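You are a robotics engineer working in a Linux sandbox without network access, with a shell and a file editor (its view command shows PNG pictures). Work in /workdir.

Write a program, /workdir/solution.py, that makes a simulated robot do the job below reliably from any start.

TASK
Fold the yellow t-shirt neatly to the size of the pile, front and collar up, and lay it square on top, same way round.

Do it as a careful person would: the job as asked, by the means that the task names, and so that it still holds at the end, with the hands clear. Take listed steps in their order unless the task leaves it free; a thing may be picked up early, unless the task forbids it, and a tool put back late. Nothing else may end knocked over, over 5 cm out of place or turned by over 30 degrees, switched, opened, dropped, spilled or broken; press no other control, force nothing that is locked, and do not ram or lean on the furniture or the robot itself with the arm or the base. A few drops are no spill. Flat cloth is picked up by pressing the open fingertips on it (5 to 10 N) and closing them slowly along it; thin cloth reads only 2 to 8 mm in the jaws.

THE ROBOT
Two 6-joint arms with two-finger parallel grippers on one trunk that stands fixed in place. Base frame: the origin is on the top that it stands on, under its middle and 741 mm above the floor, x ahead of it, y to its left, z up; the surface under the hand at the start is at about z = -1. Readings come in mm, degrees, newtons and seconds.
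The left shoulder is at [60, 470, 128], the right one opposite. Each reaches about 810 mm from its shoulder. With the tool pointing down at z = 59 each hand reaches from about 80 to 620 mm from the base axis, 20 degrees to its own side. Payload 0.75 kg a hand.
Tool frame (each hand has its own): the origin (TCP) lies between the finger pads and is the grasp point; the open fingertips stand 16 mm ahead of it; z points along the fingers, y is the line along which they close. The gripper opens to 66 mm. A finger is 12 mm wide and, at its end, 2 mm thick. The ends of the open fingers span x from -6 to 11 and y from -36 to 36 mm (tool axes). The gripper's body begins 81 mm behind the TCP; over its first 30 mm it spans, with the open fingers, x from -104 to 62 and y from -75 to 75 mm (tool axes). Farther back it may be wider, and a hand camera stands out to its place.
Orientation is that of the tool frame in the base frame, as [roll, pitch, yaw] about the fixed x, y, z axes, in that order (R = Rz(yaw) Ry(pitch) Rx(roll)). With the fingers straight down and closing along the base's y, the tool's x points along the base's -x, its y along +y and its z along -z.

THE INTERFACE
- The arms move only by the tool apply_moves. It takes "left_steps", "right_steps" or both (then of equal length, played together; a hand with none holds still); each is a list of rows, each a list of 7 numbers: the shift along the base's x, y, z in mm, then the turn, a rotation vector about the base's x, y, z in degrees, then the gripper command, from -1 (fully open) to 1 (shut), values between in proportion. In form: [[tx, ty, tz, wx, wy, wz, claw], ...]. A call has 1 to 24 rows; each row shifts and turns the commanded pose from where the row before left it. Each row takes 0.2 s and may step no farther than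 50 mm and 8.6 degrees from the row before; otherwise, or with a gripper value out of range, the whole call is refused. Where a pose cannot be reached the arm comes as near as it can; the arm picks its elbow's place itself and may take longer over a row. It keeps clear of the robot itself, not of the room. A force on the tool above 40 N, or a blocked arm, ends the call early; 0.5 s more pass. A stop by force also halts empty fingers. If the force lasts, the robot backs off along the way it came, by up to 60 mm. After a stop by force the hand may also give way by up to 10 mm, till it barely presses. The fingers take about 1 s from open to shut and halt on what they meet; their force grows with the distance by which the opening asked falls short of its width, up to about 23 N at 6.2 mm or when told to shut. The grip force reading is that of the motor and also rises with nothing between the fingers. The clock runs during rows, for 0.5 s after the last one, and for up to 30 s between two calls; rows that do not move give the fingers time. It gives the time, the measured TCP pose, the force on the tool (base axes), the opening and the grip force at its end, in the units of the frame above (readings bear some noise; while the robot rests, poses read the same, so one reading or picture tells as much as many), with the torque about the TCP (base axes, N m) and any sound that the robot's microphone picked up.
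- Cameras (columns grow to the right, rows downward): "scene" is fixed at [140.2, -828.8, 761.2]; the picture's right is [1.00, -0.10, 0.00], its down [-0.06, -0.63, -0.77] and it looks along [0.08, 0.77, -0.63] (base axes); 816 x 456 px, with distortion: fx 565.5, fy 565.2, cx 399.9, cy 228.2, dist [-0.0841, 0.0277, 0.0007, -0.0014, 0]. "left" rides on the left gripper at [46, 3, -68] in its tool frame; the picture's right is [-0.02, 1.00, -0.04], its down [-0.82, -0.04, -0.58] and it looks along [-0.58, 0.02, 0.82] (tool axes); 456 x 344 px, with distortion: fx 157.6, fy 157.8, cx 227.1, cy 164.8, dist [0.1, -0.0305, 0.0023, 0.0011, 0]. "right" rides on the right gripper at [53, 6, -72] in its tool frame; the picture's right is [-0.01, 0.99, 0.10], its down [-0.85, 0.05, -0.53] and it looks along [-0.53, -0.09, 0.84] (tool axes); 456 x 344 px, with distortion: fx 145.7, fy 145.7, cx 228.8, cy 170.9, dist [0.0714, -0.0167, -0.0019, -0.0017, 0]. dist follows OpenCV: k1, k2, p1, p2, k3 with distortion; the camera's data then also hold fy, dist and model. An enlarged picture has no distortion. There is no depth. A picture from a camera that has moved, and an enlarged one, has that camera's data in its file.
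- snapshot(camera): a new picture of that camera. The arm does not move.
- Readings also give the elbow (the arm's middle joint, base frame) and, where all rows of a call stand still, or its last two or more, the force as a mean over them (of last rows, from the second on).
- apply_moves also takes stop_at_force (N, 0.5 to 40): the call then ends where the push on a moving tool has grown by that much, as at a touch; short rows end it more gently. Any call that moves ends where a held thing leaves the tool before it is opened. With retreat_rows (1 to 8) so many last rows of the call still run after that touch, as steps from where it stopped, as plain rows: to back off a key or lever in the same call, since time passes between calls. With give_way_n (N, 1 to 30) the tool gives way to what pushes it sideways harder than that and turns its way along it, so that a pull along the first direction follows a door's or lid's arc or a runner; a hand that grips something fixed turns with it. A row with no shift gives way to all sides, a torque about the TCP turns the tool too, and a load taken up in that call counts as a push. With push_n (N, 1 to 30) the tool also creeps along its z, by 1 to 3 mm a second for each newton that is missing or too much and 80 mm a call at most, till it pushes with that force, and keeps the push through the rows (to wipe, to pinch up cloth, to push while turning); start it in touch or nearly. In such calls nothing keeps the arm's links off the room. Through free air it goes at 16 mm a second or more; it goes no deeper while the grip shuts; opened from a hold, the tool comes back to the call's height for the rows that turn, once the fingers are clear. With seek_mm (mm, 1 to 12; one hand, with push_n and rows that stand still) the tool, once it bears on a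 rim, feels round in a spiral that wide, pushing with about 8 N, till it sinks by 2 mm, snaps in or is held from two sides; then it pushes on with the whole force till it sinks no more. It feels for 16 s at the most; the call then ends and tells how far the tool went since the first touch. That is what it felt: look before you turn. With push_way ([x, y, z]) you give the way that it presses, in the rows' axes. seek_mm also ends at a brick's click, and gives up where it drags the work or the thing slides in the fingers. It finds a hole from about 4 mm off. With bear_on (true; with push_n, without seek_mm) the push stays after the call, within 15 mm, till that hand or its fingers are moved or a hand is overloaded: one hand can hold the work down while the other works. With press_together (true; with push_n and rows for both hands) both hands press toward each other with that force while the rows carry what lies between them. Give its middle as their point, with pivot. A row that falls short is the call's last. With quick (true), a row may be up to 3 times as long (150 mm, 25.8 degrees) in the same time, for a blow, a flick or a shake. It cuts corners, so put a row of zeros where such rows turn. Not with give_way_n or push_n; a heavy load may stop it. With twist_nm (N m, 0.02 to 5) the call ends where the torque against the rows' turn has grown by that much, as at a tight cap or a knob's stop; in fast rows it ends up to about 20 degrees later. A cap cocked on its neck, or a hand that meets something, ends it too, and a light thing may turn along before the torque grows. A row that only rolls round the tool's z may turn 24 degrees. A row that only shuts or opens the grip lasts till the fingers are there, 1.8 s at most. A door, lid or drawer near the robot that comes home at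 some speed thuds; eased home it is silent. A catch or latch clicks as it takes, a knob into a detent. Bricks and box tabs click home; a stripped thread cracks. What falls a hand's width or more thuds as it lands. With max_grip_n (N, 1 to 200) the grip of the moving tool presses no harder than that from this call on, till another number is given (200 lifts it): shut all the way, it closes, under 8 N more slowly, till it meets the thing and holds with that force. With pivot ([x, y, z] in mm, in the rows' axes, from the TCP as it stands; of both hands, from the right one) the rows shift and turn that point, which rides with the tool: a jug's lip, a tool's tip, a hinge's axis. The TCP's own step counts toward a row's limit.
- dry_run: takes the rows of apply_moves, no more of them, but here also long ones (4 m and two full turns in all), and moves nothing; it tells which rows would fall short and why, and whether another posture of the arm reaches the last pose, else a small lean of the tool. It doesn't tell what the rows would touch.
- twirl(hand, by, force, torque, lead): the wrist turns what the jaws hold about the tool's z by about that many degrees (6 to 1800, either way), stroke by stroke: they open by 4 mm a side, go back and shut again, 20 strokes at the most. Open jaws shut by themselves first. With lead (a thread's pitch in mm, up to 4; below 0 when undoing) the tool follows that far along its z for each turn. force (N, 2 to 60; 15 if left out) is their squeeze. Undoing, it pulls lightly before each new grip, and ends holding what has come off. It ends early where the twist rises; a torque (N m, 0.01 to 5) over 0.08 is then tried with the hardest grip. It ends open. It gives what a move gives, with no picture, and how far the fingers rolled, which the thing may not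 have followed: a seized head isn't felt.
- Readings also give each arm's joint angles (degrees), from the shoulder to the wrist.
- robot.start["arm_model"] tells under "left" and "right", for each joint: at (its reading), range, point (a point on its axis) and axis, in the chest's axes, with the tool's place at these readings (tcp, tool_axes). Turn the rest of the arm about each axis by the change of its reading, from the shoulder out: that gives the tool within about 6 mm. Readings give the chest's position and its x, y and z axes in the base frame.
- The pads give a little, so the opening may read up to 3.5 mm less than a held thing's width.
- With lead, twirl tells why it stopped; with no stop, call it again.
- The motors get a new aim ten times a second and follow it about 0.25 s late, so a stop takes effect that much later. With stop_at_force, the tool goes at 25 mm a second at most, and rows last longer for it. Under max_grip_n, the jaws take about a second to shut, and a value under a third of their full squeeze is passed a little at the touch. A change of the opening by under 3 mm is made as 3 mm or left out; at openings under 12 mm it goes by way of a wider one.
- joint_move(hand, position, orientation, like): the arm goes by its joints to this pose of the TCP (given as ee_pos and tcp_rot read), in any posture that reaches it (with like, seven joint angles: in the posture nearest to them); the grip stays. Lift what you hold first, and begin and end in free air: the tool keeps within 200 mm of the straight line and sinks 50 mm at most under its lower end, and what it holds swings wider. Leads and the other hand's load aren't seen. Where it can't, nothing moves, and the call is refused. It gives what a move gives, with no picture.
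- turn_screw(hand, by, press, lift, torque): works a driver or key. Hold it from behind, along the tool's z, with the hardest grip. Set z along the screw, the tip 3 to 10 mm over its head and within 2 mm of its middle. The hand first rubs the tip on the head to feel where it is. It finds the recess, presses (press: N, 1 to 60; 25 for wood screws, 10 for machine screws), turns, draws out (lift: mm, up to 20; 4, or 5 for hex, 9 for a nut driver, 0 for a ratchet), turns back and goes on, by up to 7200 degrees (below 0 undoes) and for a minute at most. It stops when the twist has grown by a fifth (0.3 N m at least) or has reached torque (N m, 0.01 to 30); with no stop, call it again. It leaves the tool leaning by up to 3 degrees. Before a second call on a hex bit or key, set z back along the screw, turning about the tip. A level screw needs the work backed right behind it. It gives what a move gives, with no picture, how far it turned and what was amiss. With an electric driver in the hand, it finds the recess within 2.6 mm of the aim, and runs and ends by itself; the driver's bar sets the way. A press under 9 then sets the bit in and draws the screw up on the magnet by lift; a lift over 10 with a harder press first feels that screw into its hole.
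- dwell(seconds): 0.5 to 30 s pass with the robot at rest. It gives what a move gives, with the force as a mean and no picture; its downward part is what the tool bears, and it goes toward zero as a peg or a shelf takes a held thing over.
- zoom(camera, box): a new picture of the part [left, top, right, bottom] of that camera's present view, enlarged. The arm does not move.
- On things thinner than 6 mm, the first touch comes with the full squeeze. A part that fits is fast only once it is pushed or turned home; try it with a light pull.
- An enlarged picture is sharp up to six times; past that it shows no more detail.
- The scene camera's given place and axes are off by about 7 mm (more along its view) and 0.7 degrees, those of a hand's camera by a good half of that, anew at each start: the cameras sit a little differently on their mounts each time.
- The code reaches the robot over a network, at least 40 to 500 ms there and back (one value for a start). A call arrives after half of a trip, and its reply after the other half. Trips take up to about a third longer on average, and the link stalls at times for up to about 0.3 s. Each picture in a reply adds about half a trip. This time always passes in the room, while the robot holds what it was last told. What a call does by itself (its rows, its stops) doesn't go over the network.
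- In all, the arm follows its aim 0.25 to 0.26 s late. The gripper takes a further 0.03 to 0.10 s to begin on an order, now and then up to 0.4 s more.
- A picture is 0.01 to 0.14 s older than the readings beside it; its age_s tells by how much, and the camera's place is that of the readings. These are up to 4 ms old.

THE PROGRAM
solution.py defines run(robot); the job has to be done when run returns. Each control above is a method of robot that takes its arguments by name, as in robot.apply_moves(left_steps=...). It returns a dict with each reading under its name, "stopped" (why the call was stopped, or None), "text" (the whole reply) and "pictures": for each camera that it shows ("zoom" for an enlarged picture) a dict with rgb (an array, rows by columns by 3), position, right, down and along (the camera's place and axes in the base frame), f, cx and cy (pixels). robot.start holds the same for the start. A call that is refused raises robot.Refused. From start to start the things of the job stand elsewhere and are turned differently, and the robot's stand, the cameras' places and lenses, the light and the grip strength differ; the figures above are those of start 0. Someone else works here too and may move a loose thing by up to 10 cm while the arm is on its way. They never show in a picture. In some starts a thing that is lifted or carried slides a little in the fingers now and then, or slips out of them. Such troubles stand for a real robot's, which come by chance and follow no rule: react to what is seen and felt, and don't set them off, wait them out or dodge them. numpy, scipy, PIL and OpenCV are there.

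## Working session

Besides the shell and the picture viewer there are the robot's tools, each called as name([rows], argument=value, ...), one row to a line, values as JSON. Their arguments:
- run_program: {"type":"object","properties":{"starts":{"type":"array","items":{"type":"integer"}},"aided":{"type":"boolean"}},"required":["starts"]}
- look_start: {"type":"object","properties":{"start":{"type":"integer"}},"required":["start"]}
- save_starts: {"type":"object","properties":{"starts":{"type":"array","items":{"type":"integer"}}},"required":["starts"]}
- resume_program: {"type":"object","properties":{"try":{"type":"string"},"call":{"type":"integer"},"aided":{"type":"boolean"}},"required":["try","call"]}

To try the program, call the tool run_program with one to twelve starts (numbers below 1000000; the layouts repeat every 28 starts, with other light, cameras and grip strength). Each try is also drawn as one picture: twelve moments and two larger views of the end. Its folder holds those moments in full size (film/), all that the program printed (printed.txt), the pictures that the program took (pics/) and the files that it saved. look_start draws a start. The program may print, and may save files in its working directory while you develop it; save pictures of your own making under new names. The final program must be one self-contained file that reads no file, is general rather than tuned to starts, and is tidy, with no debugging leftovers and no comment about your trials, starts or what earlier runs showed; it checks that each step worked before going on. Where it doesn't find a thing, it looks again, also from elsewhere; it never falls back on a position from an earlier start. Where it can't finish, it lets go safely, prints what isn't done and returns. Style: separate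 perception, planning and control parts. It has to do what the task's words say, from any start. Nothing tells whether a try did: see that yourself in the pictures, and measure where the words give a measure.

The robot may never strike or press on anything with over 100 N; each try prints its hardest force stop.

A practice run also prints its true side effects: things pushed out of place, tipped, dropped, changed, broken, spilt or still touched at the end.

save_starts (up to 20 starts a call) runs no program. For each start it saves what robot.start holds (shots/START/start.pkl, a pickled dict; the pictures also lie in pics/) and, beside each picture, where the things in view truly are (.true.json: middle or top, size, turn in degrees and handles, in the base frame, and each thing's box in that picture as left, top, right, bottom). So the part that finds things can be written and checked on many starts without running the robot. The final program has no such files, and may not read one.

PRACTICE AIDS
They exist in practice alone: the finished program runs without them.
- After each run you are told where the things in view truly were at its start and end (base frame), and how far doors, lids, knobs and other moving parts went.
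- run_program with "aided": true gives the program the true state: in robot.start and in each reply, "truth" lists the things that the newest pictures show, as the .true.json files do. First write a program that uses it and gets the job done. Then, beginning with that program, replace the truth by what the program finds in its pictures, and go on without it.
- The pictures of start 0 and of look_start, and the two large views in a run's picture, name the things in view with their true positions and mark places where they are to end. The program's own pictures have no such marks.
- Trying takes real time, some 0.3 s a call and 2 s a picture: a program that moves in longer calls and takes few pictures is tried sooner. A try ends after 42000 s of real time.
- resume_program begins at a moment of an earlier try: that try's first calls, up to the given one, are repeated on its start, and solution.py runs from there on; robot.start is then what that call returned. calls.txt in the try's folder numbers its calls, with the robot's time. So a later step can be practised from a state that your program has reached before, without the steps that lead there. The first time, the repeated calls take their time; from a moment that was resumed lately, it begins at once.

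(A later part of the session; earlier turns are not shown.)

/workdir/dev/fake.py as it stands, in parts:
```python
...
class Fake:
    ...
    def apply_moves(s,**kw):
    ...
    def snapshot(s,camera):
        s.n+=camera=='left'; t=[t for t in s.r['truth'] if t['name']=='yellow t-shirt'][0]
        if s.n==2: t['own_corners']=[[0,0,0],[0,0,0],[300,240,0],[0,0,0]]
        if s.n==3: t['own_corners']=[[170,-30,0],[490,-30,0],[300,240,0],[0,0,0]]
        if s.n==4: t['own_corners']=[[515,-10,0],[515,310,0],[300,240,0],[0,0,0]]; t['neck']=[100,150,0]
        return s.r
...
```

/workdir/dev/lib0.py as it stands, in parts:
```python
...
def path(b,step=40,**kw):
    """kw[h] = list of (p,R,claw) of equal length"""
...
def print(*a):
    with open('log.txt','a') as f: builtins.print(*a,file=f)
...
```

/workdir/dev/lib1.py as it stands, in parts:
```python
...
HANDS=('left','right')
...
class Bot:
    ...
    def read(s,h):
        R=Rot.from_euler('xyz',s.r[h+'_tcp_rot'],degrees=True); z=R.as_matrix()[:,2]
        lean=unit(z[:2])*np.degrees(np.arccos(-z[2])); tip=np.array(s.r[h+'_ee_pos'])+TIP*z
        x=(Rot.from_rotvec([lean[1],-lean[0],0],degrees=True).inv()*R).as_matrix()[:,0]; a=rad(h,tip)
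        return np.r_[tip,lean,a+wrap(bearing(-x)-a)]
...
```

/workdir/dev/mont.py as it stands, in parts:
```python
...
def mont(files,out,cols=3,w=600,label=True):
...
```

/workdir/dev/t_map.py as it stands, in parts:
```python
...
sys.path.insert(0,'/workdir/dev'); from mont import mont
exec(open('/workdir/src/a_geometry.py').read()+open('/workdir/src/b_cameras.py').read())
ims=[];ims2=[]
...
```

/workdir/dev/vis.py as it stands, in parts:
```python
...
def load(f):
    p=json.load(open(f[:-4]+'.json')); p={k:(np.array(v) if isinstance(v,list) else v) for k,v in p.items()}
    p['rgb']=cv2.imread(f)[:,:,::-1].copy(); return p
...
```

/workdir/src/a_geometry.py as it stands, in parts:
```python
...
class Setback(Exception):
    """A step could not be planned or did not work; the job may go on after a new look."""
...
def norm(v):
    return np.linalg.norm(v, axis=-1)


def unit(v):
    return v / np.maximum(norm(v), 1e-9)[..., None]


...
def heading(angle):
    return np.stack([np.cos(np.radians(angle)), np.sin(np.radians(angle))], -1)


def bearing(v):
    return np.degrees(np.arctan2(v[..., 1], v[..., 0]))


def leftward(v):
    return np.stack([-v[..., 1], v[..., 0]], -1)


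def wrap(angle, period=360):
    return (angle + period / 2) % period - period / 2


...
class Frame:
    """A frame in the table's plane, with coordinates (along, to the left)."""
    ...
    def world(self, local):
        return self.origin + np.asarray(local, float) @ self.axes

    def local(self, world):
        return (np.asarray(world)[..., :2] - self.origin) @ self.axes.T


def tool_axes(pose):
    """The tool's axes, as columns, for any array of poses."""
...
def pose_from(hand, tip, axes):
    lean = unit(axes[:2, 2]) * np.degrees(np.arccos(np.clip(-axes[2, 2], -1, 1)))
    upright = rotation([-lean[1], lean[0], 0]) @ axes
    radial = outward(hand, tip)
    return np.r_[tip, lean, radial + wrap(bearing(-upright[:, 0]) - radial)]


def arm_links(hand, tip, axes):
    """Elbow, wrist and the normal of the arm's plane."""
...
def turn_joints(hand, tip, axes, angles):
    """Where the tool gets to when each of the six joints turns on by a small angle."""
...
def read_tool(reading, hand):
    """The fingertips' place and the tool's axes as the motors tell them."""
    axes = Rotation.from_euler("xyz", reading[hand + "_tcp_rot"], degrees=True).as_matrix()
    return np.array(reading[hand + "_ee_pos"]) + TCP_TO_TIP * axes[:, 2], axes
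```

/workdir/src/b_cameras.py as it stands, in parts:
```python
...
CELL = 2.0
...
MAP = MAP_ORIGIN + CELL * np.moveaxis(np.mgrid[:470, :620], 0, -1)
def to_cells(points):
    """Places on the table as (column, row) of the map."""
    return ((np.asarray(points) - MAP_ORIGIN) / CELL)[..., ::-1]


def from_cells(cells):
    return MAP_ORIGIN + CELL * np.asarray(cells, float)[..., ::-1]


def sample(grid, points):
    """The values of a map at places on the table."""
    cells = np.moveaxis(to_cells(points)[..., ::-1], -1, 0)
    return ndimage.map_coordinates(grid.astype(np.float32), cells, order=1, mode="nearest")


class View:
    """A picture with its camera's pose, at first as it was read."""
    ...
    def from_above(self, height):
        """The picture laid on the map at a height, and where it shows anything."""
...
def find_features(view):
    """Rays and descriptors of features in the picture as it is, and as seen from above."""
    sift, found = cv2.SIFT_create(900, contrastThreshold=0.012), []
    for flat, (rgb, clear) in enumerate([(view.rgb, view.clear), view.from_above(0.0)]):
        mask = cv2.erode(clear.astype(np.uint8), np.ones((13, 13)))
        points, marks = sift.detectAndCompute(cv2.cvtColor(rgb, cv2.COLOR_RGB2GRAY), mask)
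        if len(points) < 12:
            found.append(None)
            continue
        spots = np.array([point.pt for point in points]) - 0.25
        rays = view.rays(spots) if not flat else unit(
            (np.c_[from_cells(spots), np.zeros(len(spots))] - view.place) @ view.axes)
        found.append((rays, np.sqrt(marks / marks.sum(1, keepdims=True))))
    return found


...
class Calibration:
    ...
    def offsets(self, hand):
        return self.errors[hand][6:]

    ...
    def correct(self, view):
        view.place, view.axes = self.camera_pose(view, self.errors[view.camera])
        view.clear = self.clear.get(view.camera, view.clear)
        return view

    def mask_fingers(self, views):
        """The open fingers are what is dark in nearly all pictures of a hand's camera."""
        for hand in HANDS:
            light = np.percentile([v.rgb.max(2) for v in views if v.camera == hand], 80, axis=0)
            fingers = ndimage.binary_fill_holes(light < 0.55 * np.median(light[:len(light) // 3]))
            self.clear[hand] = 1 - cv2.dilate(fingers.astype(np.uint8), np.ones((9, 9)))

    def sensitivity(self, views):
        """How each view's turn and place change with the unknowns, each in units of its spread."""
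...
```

View /workdir/pics/m.png

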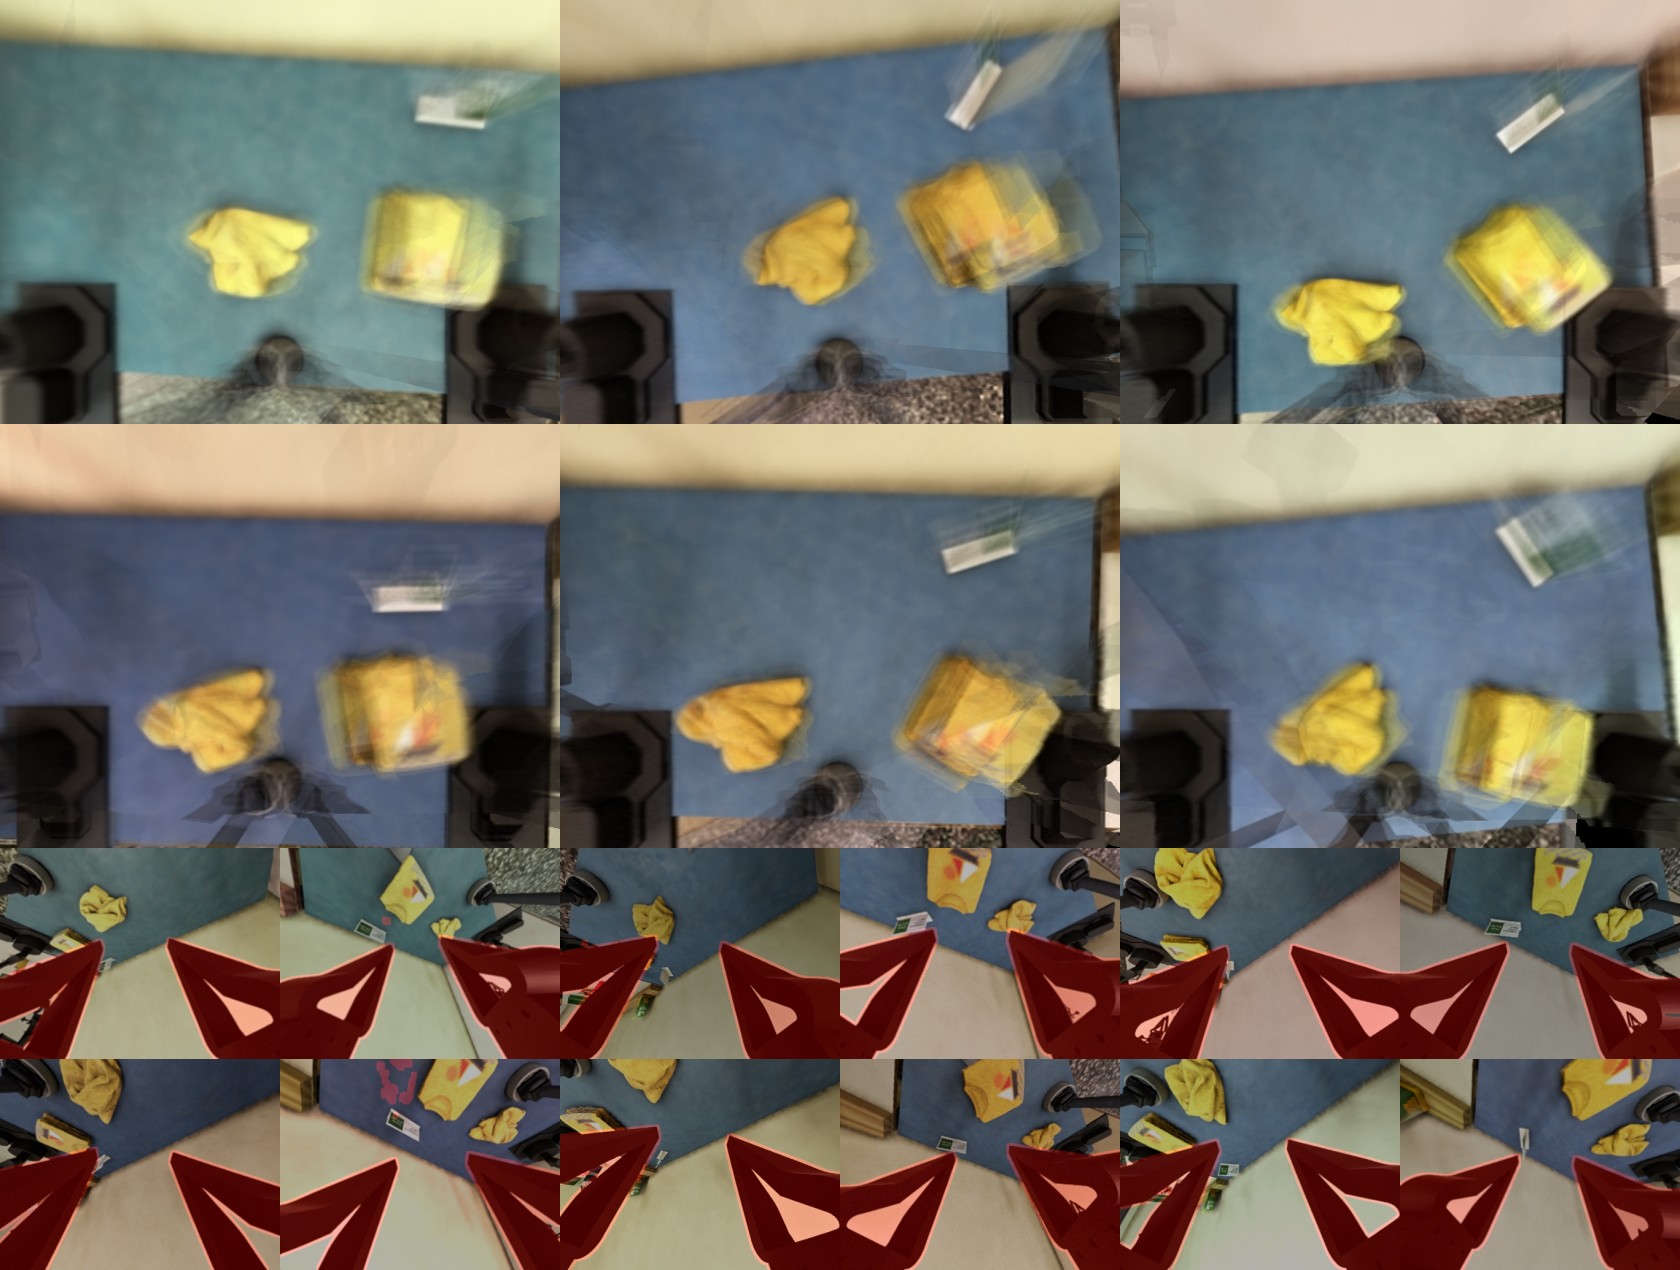

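```bash
cd /workdir && python - <<'E'
s=open('src/b_cameras.py').read()
s=s.replace("""            fingers = ndimage.binary_fill_holes(light < 0.55 * np.median(light[:len(light) // 3]))
""","""            dark = light < 0.7 * np.percentile(light[:len(light) // 3], 15)
            dark = ndimage.binary_opening(dark, iterations=2)
            low = np.arange(len(dark))[:, None] > 0.8 * len(dark)
            fingers = ndimage.binary_fill_holes(ndimage.binary_propagation(dark & low, mask=dark))
""").replace("np.ones((9, 9)))\n\n    def sens","np.ones((13, 13)))\n\n    def sens")
open('src/b_cameras.py','w').write(s)
E
cat > src/c_room.py <<'E'
# ======================================================================================
# Perception: the table, the wall and the pile
# ======================================================================================

def yellowness(rgb):
    """Well above zero on the cloth, about zero on what is grey, below zero on the table."""
    rgb = rgb.astype(np.float32)
    return (rgb[..., :2].min(-1) - rgb[..., 2]) / (rgb.max(-1) + 25)


def print_colours(rgb):
    """The red and orange of the print that marks a shirt's front."""
    red, green, blue = np.moveaxis(cv2.GaussianBlur(rgb.astype(np.float32), (0, 0), 1), -1, 0)
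    return (red > 120) & (red - green > 0.3 * red) & (green - blue < 1.2 * (red - green))


def yellow_maps(views, height):
    """Each view's yellowness on the map, NaN where it sees nothing."""
    above = [view.from_above(height) for view in views]
    return np.array([np.where(seen, cv2.GaussianBlur(yellowness(rgb), (0, 0), 1), np.nan)
                     for rgb, seen in above])


def cloth_mask(yellow):
    warm = yellow[yellow > 0.12]
    mask = yellow > (max(0.45 * np.median(warm), 0.1) if warm.size else 1)
    return ndimage.binary_opening(ndimage.binary_fill_holes(mask), iterations=2)


def blobs(mask, least):
    """The connected parts of a mask of at least that area, the largest first."""
    labels, _ = ndimage.label(mask)
    areas = np.bincount(labels.ravel())[1:] * CELL ** 2
    return [labels == k + 1 for k in np.argsort(-areas) if areas[k] >= least]


def outline_of(mask):
    """The edge of a blob, counterclockwise, with a point every CELL."""
    contours, _ = cv2.findContours(mask.astype(np.uint8), cv2.RETR_EXTERNAL, cv2.CHAIN_APPROX_NONE)
    points = from_cells(max(contours, key=len)[:, 0])
    points = ndimage.gaussian_filter1d(points, 1.2, axis=0, mode="wrap")
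    points = np.r_[points, points[:1]]
    run_length = np.r_[0, np.cumsum(norm(np.diff(points, axis=0)))]
    steps = np.arange(0, run_length[-1], CELL)
    return np.stack([np.interp(steps, run_length, values) for values in points.T], -1)


def signed_distance(mask):
    """Distance from a mask's edge, positive inside."""
    return CELL * (ndimage.distance_transform_edt(mask) - ndimage.distance_transform_edt(~mask))


@dataclass
class Block:
    """A rectangle on the table with a height; of a folded shirt, the frame points to the collar."""
    frame: Frame
    size: np.ndarray
    top: float

    def gap(self, points):
        """Distance outside the rectangle, seen from above."""
        beyond = abs(self.frame.local(points)) - self.size / 2
        return norm(np.maximum(beyond, 0)) + np.minimum(beyond.max(-1), 0)


def fit_block(mask, top, toward):
    """The rectangle round a blob, squared with its edges and pointing nearest to a direction."""
    edge = outline_of(mask)
    chords = bearing(np.roll(edge, -15, 0) - np.roll(edge, 15, 0))
    angle = bearing(heading(4 * chords).sum(0)) / 4
    angle = bearing(toward) + wrap(angle - bearing(toward), 90)
    sides = wrap(chords - angle, 180)
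    frame = Frame(np.zeros(2), heading(angle + np.median(sides[abs(sides) < 20])))
    low, high = np.percentile(frame.local(edge), [2, 98], axis=0)
    return Block(Frame(frame.world((low + high) / 2), frame.along), high - low + CELL, top)


@dataclass
class Room:
    table: float = 0.0
    wall: Frame = None          # on the table's far edge, pointing into the wall
    bare: np.ndarray = None     # where the table was seen bare
    free: np.ndarray = None     # where nothing stands but the shirt and the pile
    things: np.ndarray = None   # points of other things that stand on the table
    pile: Block = None

    def before_wall(self):
        return self.wall.local(MAP)[..., 0] < -10


def find_wall(bare):
    """The straight far edge of the bare table."""
    columns = np.flatnonzero((bare.sum(0) > 60) & (abs(MAP[0, :, 1]) < 480))
    x, y = MAP[len(bare) - 1 - bare[::-1, columns].argmax(0), columns].T
    start, slope = least_squares(lambda p: p[0] + p[1] * y - x, [np.median(x), 0], loss="soft_l1").x
    return Frame(np.array([start, 0.0]), unit(np.array([1.0, -slope])))


def map_room(views, points):
    """The table, what stands on it and a first estimate of the pile, from many views."""
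    maps = np.sort(yellow_maps(views, 0.0), axis=0)
    rank = np.isfinite(maps).sum(0) // 4
    yellow = np.take_along_axis(maps, rank[None], 0)[0]
    cold = np.nanmedian(yellow[norm(MAP - [330, 0]) < 350])
    tables = blobs(ndimage.binary_opening(yellow < 0.55 * cold, iterations=2), 1e5)
    if not tables:
        raise Setback("the table was not found")
    room = Room(wall=find_wall(tables[0]), bare=tables[0])
    inside = room.before_wall() & (abs(MAP[..., 1]) < 520) & (MAP[..., 0] > -70)
    cloths = blobs(cloth_mask(np.where(inside, yellow, -1)), 1.5e4)[:2]
    if len(cloths) < 2:
        raise Setback("the shirt and the pile were not both found")

    def heights(blob):
        return points[sample(signed_distance(blob), points[:, :2]) > 20, 2]

    def squareness(blob):
        return blob.sum() / np.prod(cv2.minAreaRect(outline_of(blob).astype(np.float32))[1])

    pile = max(cloths, key=squareness)
    if len(heights(pile)) < 15:
        raise Setback("the pile's height could not be measured")
    room.pile = fit_block(pile, np.median(heights(pile)), heading(0))
    room.free = ndimage.binary_closing(room.bare | cloths[0] | cloths[1], iterations=5)
    others = inside & (room.wall.local(MAP)[..., 0] < -20) & (MAP[..., 0] > 200) & ~room.free
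    others = ndimage.binary_opening(others & (room.pile.gap(MAP) > 15), iterations=4)
    room.things = MAP[::12, ::12][others[::12, ::12]]
    return room


def measure_pile(view, room):
    """The pile's top, from a picture taken above it.  Its print lies away from its collar."""
    yellow = yellow_maps([view], room.pile.top)[0]
    near = room.before_wall() & (room.pile.gap(MAP) < 130)
    found = blobs(ndimage.binary_opening(cloth_mask(np.where(near, yellow, -1)), iterations=4), 1e4)
    if not found:
        raise Setback("the pile was not found")
    mask = max(found, key=lambda blob: (room.pile.gap(MAP[blob]) < 0).sum())
    rgb, _ = view.from_above(room.pile.top)
    marked = (print_colours(rgb) | (yellow < 0.5 * np.nanmedian(yellow[mask])))
    marked &= signed_distance(mask) > 10
    if marked.sum() < 50:
        raise Setback("the print on the pile was not found")
    return fit_block(mask, room.pile.top, MAP[mask].mean(0) - MAP[marked].mean(0))


E
cat > src/e_motion.py <<'E'
# ======================================================================================
# Planning: postures and paths of the arms
# ======================================================================================

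# The gripper as balls: place from the fingertips in the tool's axes, and radius.
GRIPPER = np.array([[0, 15, -14, 10], [0, -15, -14, 10], [0, 24, -58, 19], [0, -24, -58, 19],
                    [0, 44, -108, 27], [0, -44, -108, 27], [42, 0, -104, 28], [-35, 0, -125, 30],
                    [-76, 0, -118, 31], [0, 0, -160, 42]], float)
FOREARM_BALLS = np.linspace(0, 1, 6)[:, None]
RADII = np.r_[GRIPPER[:, 3], [40] * len(FOREARM_BALLS)]
MAST = np.r_[[[0, 0, 15, 55]], np.linspace([-4, 0, 70, 30], [-185, 0, 620, 27], 16)]
ARM_BASES = np.array([[60, side * 470, z, 62] for side in (1, -1) for z in (30, 110)])
THING_HEIGHT, THING_RADIUS = 115, 24
MARGIN = 14


class Planner:
    """Turns wished poses of both hands (arrays ... x 2 x 6) into ones that are in reach and clear."""

    def __init__(self, room):
        self.room = room

    def joint_excess(self, hand, axes, elbow, wrist, normal):
        """By how much the arm is past each of its limits, less a reserve."""
        upper, line, fore = elbow - SHOULDER[hand], wrist - SHOULDER[hand], unit(wrist - elbow)
        x, y, z = np.moveaxis(axes, -1, 0)
        shoulder = np.degrees(np.arctan2(dot(upper, np.cross(normal, UP)), upper[..., 2]))
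        swivel = np.degrees(np.arctan2(dot(z, normal), dot(z, np.cross(normal, fore))))
        pitch = np.degrees(np.arccos(np.clip(dot(z, fore), -1, 1)))
        roll = np.degrees(np.arctan2(dot(fore, y), -dot(fore, x)))
        return 2 * np.stack([norm(line) - 591, 110 - norm(line[..., :2]), shoulder - 76, pitch - 118,
                             18 - pitch, abs(swivel) - 90, abs(roll) - 155], -1)

    def room_gaps(self, balls):
        """The gaps between an arm's balls and everything that stands still."""
        room, fixed = self.room, np.r_[MAST, ARM_BASES]
        gaps = [(norm(balls[..., None, :] - fixed[:, :3]) - fixed[:, 3]).min(-1) - RADII,
                (balls[..., 2] - room.table - RADII)[..., 4:]]
        if room.wall is not None:
            gaps.append(-room.wall.local(balls)[..., 0] - RADII)
        if room.pile is not None:
            beside, above = room.pile.gap(balls), balls[..., 2] - room.pile.top
            gap = np.where(np.minimum(beside, above) > 0, np.hypot(beside, above),
                           np.maximum(beside, above))
            gaps.append(gap - RADII + MARGIN * (np.arange(len(RADII)) < 4))
        if room.things is not None and len(room.things):
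            beside = norm(balls[..., None, :2] - room.things).min(-1)
            above = np.maximum(balls[..., 2] - room.table - THING_HEIGHT + THING_RADIUS, 0)
            gaps.append(np.hypot(beside, above) - THING_RADIUS - RADII)
        return np.concatenate(gaps, -1)

    def faults(self, poses):
        """All ways in which poses eat into the reserves; up to MARGIN is still safe."""
        faults, arms = [], []
        for k, hand in enumerate(HANDS):
            tip, axes = poses[..., k, :3], tool_axes(poses[..., k, :])
            elbow, wrist, normal = arm_links(hand, tip, axes)
            arms.append(np.concatenate([
                tip[..., None, :] + GRIPPER[:, :3] @ np.swapaxes(axes, -1, -2),
                wrist[..., None, :] + FOREARM_BALLS * (elbow - wrist)[..., None, :]], -2))
            faults += [self.joint_excess(hand, axes, elbow, wrist, normal),
                       MARGIN - self.room_gaps(arms[k])]
        between = (norm(arms[0][..., None, :] - arms[1][..., None, :, :]) - RADII).min(-1) - RADII
        return np.maximum(np.concatenate(faults + [MARGIN + 4 - between], -1), 0)

    def settle(self, wished, moving, level=0.0):
        """Leans and turns the moving hands as little as makes each pair of poses safe.

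        level weighs the wish that both fingertips be at one height.
        """
        free = np.eye(12).reshape(12, 2, 6)[np.outer(moving, [0, 0, 0, 1, 1, 1]).ravel() > 0]

        def misses(poses):
            change = (poses - wished)[..., 3:] * [0.3, 0.3, 0.2]
            return np.concatenate([change.reshape(*poses.shape[:-2], 6), 3 * self.faults(poses),
                                   level * np.degrees(tool_axes(poses)[..., 2, 1])], -1)

        poses, each = wished.copy(), np.arange(len(wished))
        for _ in range(40):
            miss = misses(poses)
            slopes = np.moveaxis(misses(poses + 0.05 * free[:, None]) - miss, 0, 1) / 0.05
            step = np.linalg.solve(slopes @ np.swapaxes(slopes, 1, 2), -slopes @ miss[..., None])[..., 0]
            step = np.tensordot(step / np.maximum(norm(step) / 10, 1)[:, None], free, 1)
            tries = poses + np.multiply.outer([0, 0.05, 0.3, 1], step)
            best = tries[norm(misses(tries)).argmin(0), each]
            poses, change = best, abs(best - poses).max()
            if change < 0.02:
                break
        return poses

    def is_safe(self, poses):
        return self.faults(poses).max() < MARGIN - 3

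    def track(self, start, waypoints, moving):
        """Closely spaced safe poses from a start through waypoints."""
        def fill(poses, shift, turn):
            filled = [poses[0]]
            for a, b in zip(poses, poses[1:]):
                count = max(norm((b - a)[:, :3]).max() / shift, norm((b - a)[:, 3:]).max() / turn)
                filled += list(np.linspace(a, b, int(count) + 2)[1:])
            return np.array(filled)

        coarse = fill([start, *self.settle(np.array(waypoints, float), moving)], 40, 15)
        track = fill([start, *self.settle(coarse[1:], moving)], 10, 2)
        if self.faults(track).max() > max(MARGIN - 3, self.faults(start).max() + 1):
            raise Setback("no safe way for the arms was found")
        return track


E
cat > src/g_control.py <<'E'
# ======================================================================================
# Control
# ======================================================================================

BOTH = np.array([True, True])
OPEN, AJAR, SHUT = -1.0, -0.3, 1.0
PRESS = 7.0
HELD_OPENING = 0.4


def only(k):
    return np.arange(2) == k


def raised(poses, height):
    return poses + np.array([0, 0, height, 0, 0, 0])


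class Arms:
    """Moves the hands in true, calibrated coordinates.  `moving` says which of the two take part."""

    def __init__(self, robot, calibration, planner):
        self.robot, self.calibration, self.planner = robot, calibration, planner
        self.reading = robot.start
        self.claws = np.array([OPEN, OPEN])
        self.aim = self.poses()

    def poses(self):
        return np.array([pose_from(hand, *turn_joints(hand, *read_tool(self.reading, hand),
                                                      self.calibration.offsets(hand)))
                         for hand in HANDS])

    def holding(self):
        openings = np.array([self.reading[hand + "_opening"] for hand in HANDS])
        return (self.claws == SHUT) & (openings > HELD_OPENING)

    def view(self, camera):
        picture = self.robot.snapshot(camera=camera)["pictures"][camera]
        return self.calibration.correct(View(camera, picture))

    def send(self, rows, moving, **options):
        """Plays rows (n x 2 x 7)."""
        for first in range(0, len(rows), 24):
            steps = {hand + "_steps": np.array(rows)[first:first + 24, k].tolist()
                     for k, hand in enumerate(HANDS) if moving[k]}
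            try:
                self.reading = self.robot.apply_moves(**steps, **options)
                trouble = self.reading["stopped"]
            except self.robot.Refused as refusal:
                trouble = refusal
            if trouble:
                self.aim = self.poses()
                raise Setback(f"a move ended early: {trouble}")

    def rows(self, track, shift, turn):
        """Rows as long as is allowed along a track, in the motors' own coordinates."""
        places, turns = [], []
        for k, hand in enumerate(HANDS):
            tools = [turn_joints(hand, pose[:3], tool_axes(pose), -self.calibration.offsets(hand))
                     for pose in track[:, k]]
            places.append([tip - TCP_TO_TIP * axes[:, 2] for tip, axes in tools])
            turns.append([axes for _, axes in tools])
        places, turns = np.array(places), np.array(turns)

        def step(i, j):
            between = Rotation.from_matrix(turns[:, j] @ np.swapaxes(turns[:, i], 1, 2))
            row = np.c_[places[:, j] - places[:, i], between.as_rotvec(degrees=True)]
            return row, max(norm(row[:, :3]).max() / shift, norm(row[:, 3:]).max() / turn)

        rows, i = [], 0
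        for j in range(1, len(track)):
            if j == len(track) - 1 or step(i, j + 1)[1] > 1:
                row, size = step(i, j)
                parts = int(size) + 1
                rows, i = rows + [np.c_[row / parts, self.claws]] * parts, j
        return rows

    def still(self):
        return np.c_[np.zeros((2, 6)), self.claws]

    def move(self, waypoints, moving=BOTH, speed=200):
        """Goes through waypoints at up to a speed in mm/s."""
        waypoints = np.where(moving[:, None], waypoints, self.aim)
        track, quick = self.planner.track(self.aim, waypoints, moving), speed > 245
        rows = self.rows(track, speed / 5, 20 if quick else 8.4) + [self.still()] * quick
        self.aim = track[-1].copy()
        self.send(rows, moving, quick=quick)
        lag = self.poses() - self.aim
        lag[:, 5] = wrap(lag[:, 5])
        if norm(lag[moving, :3]).max() > 45:
            self.aim = self.poses()
            raise Setback("a hand did not get where it was sent")
        if quick:
            self.aim[moving] += 0.5 * lag[moving]

    def trim(self, goal, moving, tolerance=3.5):
        """Takes out what the soft joints have left over."""
        for _ in range(2):
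            left_over = (goal - self.poses()) * [1, 1, 1, 0, 0, 0]
            off = moving & (norm(left_over * [1, 1, 0.6, 0, 0, 0]) > tolerance)
            if off.any():
                self.move([self.aim + 0.9 * left_over], off)

    def grip(self, claw, moving=BOTH):
        self.claws[moving] = claw
        self.send([self.still()], moving)

    def press(self, goal, moving, claw, hover=12):
        """Comes down on a place, presses the fingertips on it and then sets the claws."""
        self.move([raised(goal, 80)], moving, speed=500)
        self.move([raised(goal, hover + 6)], moving)
        self.trim(raised(goal, hover), moving)
        rows = [self.still()] * int(3 + hover / 4)
        self.claws[moving] = claw
        self.send(rows + [self.still()], moving, push_n=PRESS, push_way=[0, 0, -1])
        self.aim[moving, 2] = self.poses()[moving, 2] - 5

    def pinch(self, goal, moving=BOTH, claw=AJAR, hover=12):
        self.claws[moving] = claw
        self.press(goal, moving, SHUT, hover)
        if not self.holding()[moving].all():
            self.let_go(moving)
            raise Setback("the fingers did not catch the cloth")

    def carry(self, waypoints, moving=BOTH, speed=190):
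        self.move(waypoints, moving, speed)
        if not self.holding()[moving].all():
            raise Setback("the cloth slipped out of the fingers")

    def withdraw(self, moving=BOTH):
        away = raised(self.aim, 50)
        away[:, :3] -= 40 * tool_axes(self.aim)[..., 2]
        self.move([away], moving, speed=240)

    def let_go(self, moving=BOTH):
        self.grip(AJAR, moving)
        self.withdraw(moving)


E
cat > dev/t_room.py <<'E'
import pickle,time,sys,json,glob
sys.path.insert(0,'/workdir/dev'); from mont import mont
exec(''.join(open(f).read() for f in sorted(glob.glob('/workdir/src/[a-g]*.py'))))
np.set_printoptions(precision=1,suppress=True,linewidth=200)
ims=[]
for st in (1,8,12,5,22,0):
    D,P=pickle.load(open(f'/tmp/views{st}.pkl','rb')); V=[]
    for d in D: v=View.__new__(View); v.__dict__=d; V.append(v)
    t=time.time(); r=map_room(V[1:],P); print(st,time.time()-t,r.wall,r.pile.frame.origin,bearing(r.pile.frame.along),r.pile.size,r.pile.top,len(r.things))
    im=np.dstack([r.bare*255,r.free*128,(abs(r.pile.gap(MAP))<2)*255]).astype(np.uint8)
    for p in to_cells(r.things): cv2.circle(im,tuple(p.astype(int)),3,(255,255,255),-1)
    ims.append(im[::-1,::-1].copy())
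e=outline_of(r.bare); print('ccw',dot(leftward(e),np.roll(e,-1,0)).sum()>0)
mont(ims,'/workdir/pics/m.png',3,400)
pl=Planner(r); t=time.time()
W=np.array([[[545,300,15,0,0,-135],[545,10,15,0,0,-45]],[[60,300,440,0,0,-135],[60,10,440,0,0,-45]],[[310,360,410,14,-8,-90],[300,-130,410,5,10,90]],[[120,230,0,0,0,-90],[120,70,0,0,0,90]]],float)
S=pl.settle(W,BOTH); print(S,pl.faults(S).max(-1),time.time()-t); t=time.time()
T=pl.track(S[1],[W[0]],BOTH); print(len(T),time.time()-t)
E
python dev/t_room.py
```

```text
1 2.1876602172851562 Frame(origin=array([659.2,   0. ]), along=array([ 1. , -0.1])) [ 243.6 -348.1] -9.554339200690862 [228.8 281.6] 50.28525994764939 24
8 2.1903209686279297 Frame(origin=array([665.1,   0. ]), along=array([1. , 0.1])) [240.4  70.7] 0.907460755574597 [226.4 216.8] 50.812803654846334 23
12 2.3423635959625244 Frame(origin=array([611.5,   0. ]), along=array([1. , 0.1])) [ 98.1 133.1] -19.823670293008874 [215.3 240.1] 41.19322123626819 20
5 2.039531707763672 Frame(origin=array([579.5,   0. ]), along=array([ 1., -0.])) [ 158.7 -273.1] 8.071565303914014 [236.7 265.3] 55.99761294672777 20
22 2.1443026065826416 Frame(origin=array([637.3,   0. ]), along=array([ 1., -0.])) [ 138.6 -317.3] -34.51882315449465 [246.9 275.5] 52.57962425856044 17
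0 2.1806533336639404 Frame(origin=array([601.4,   0. ]), along=array([1. , 0.1])) [  83.7 -281. ] -13.844778489720603 [219.3 279.3] 52.95037194002282 18
ccw True
[[[ 545.   300.    15.    24.6    2.6 -133. ]
  [ 545.    10.    15.    18.9   18.7  -45. ]]

 [[  60.   300.   440.     0.1  -16.5 -135. ]
  [  60.    10.   440.     0.2   38.9  -45. ]]

 [[ 310.   360.   410.    14.    -8.   -90. ]
  [ 300.  -130.   410.    10.7   18.    90. ]]

 [[ 120.   230.     0.    -9.8    8.9  -74.7]
  [ 120.    70.     0.     8.2   12.5  102. ]]] [0.2 9.  0.  0. ] 0.060924530029296875
69 0.06740927696228027
```

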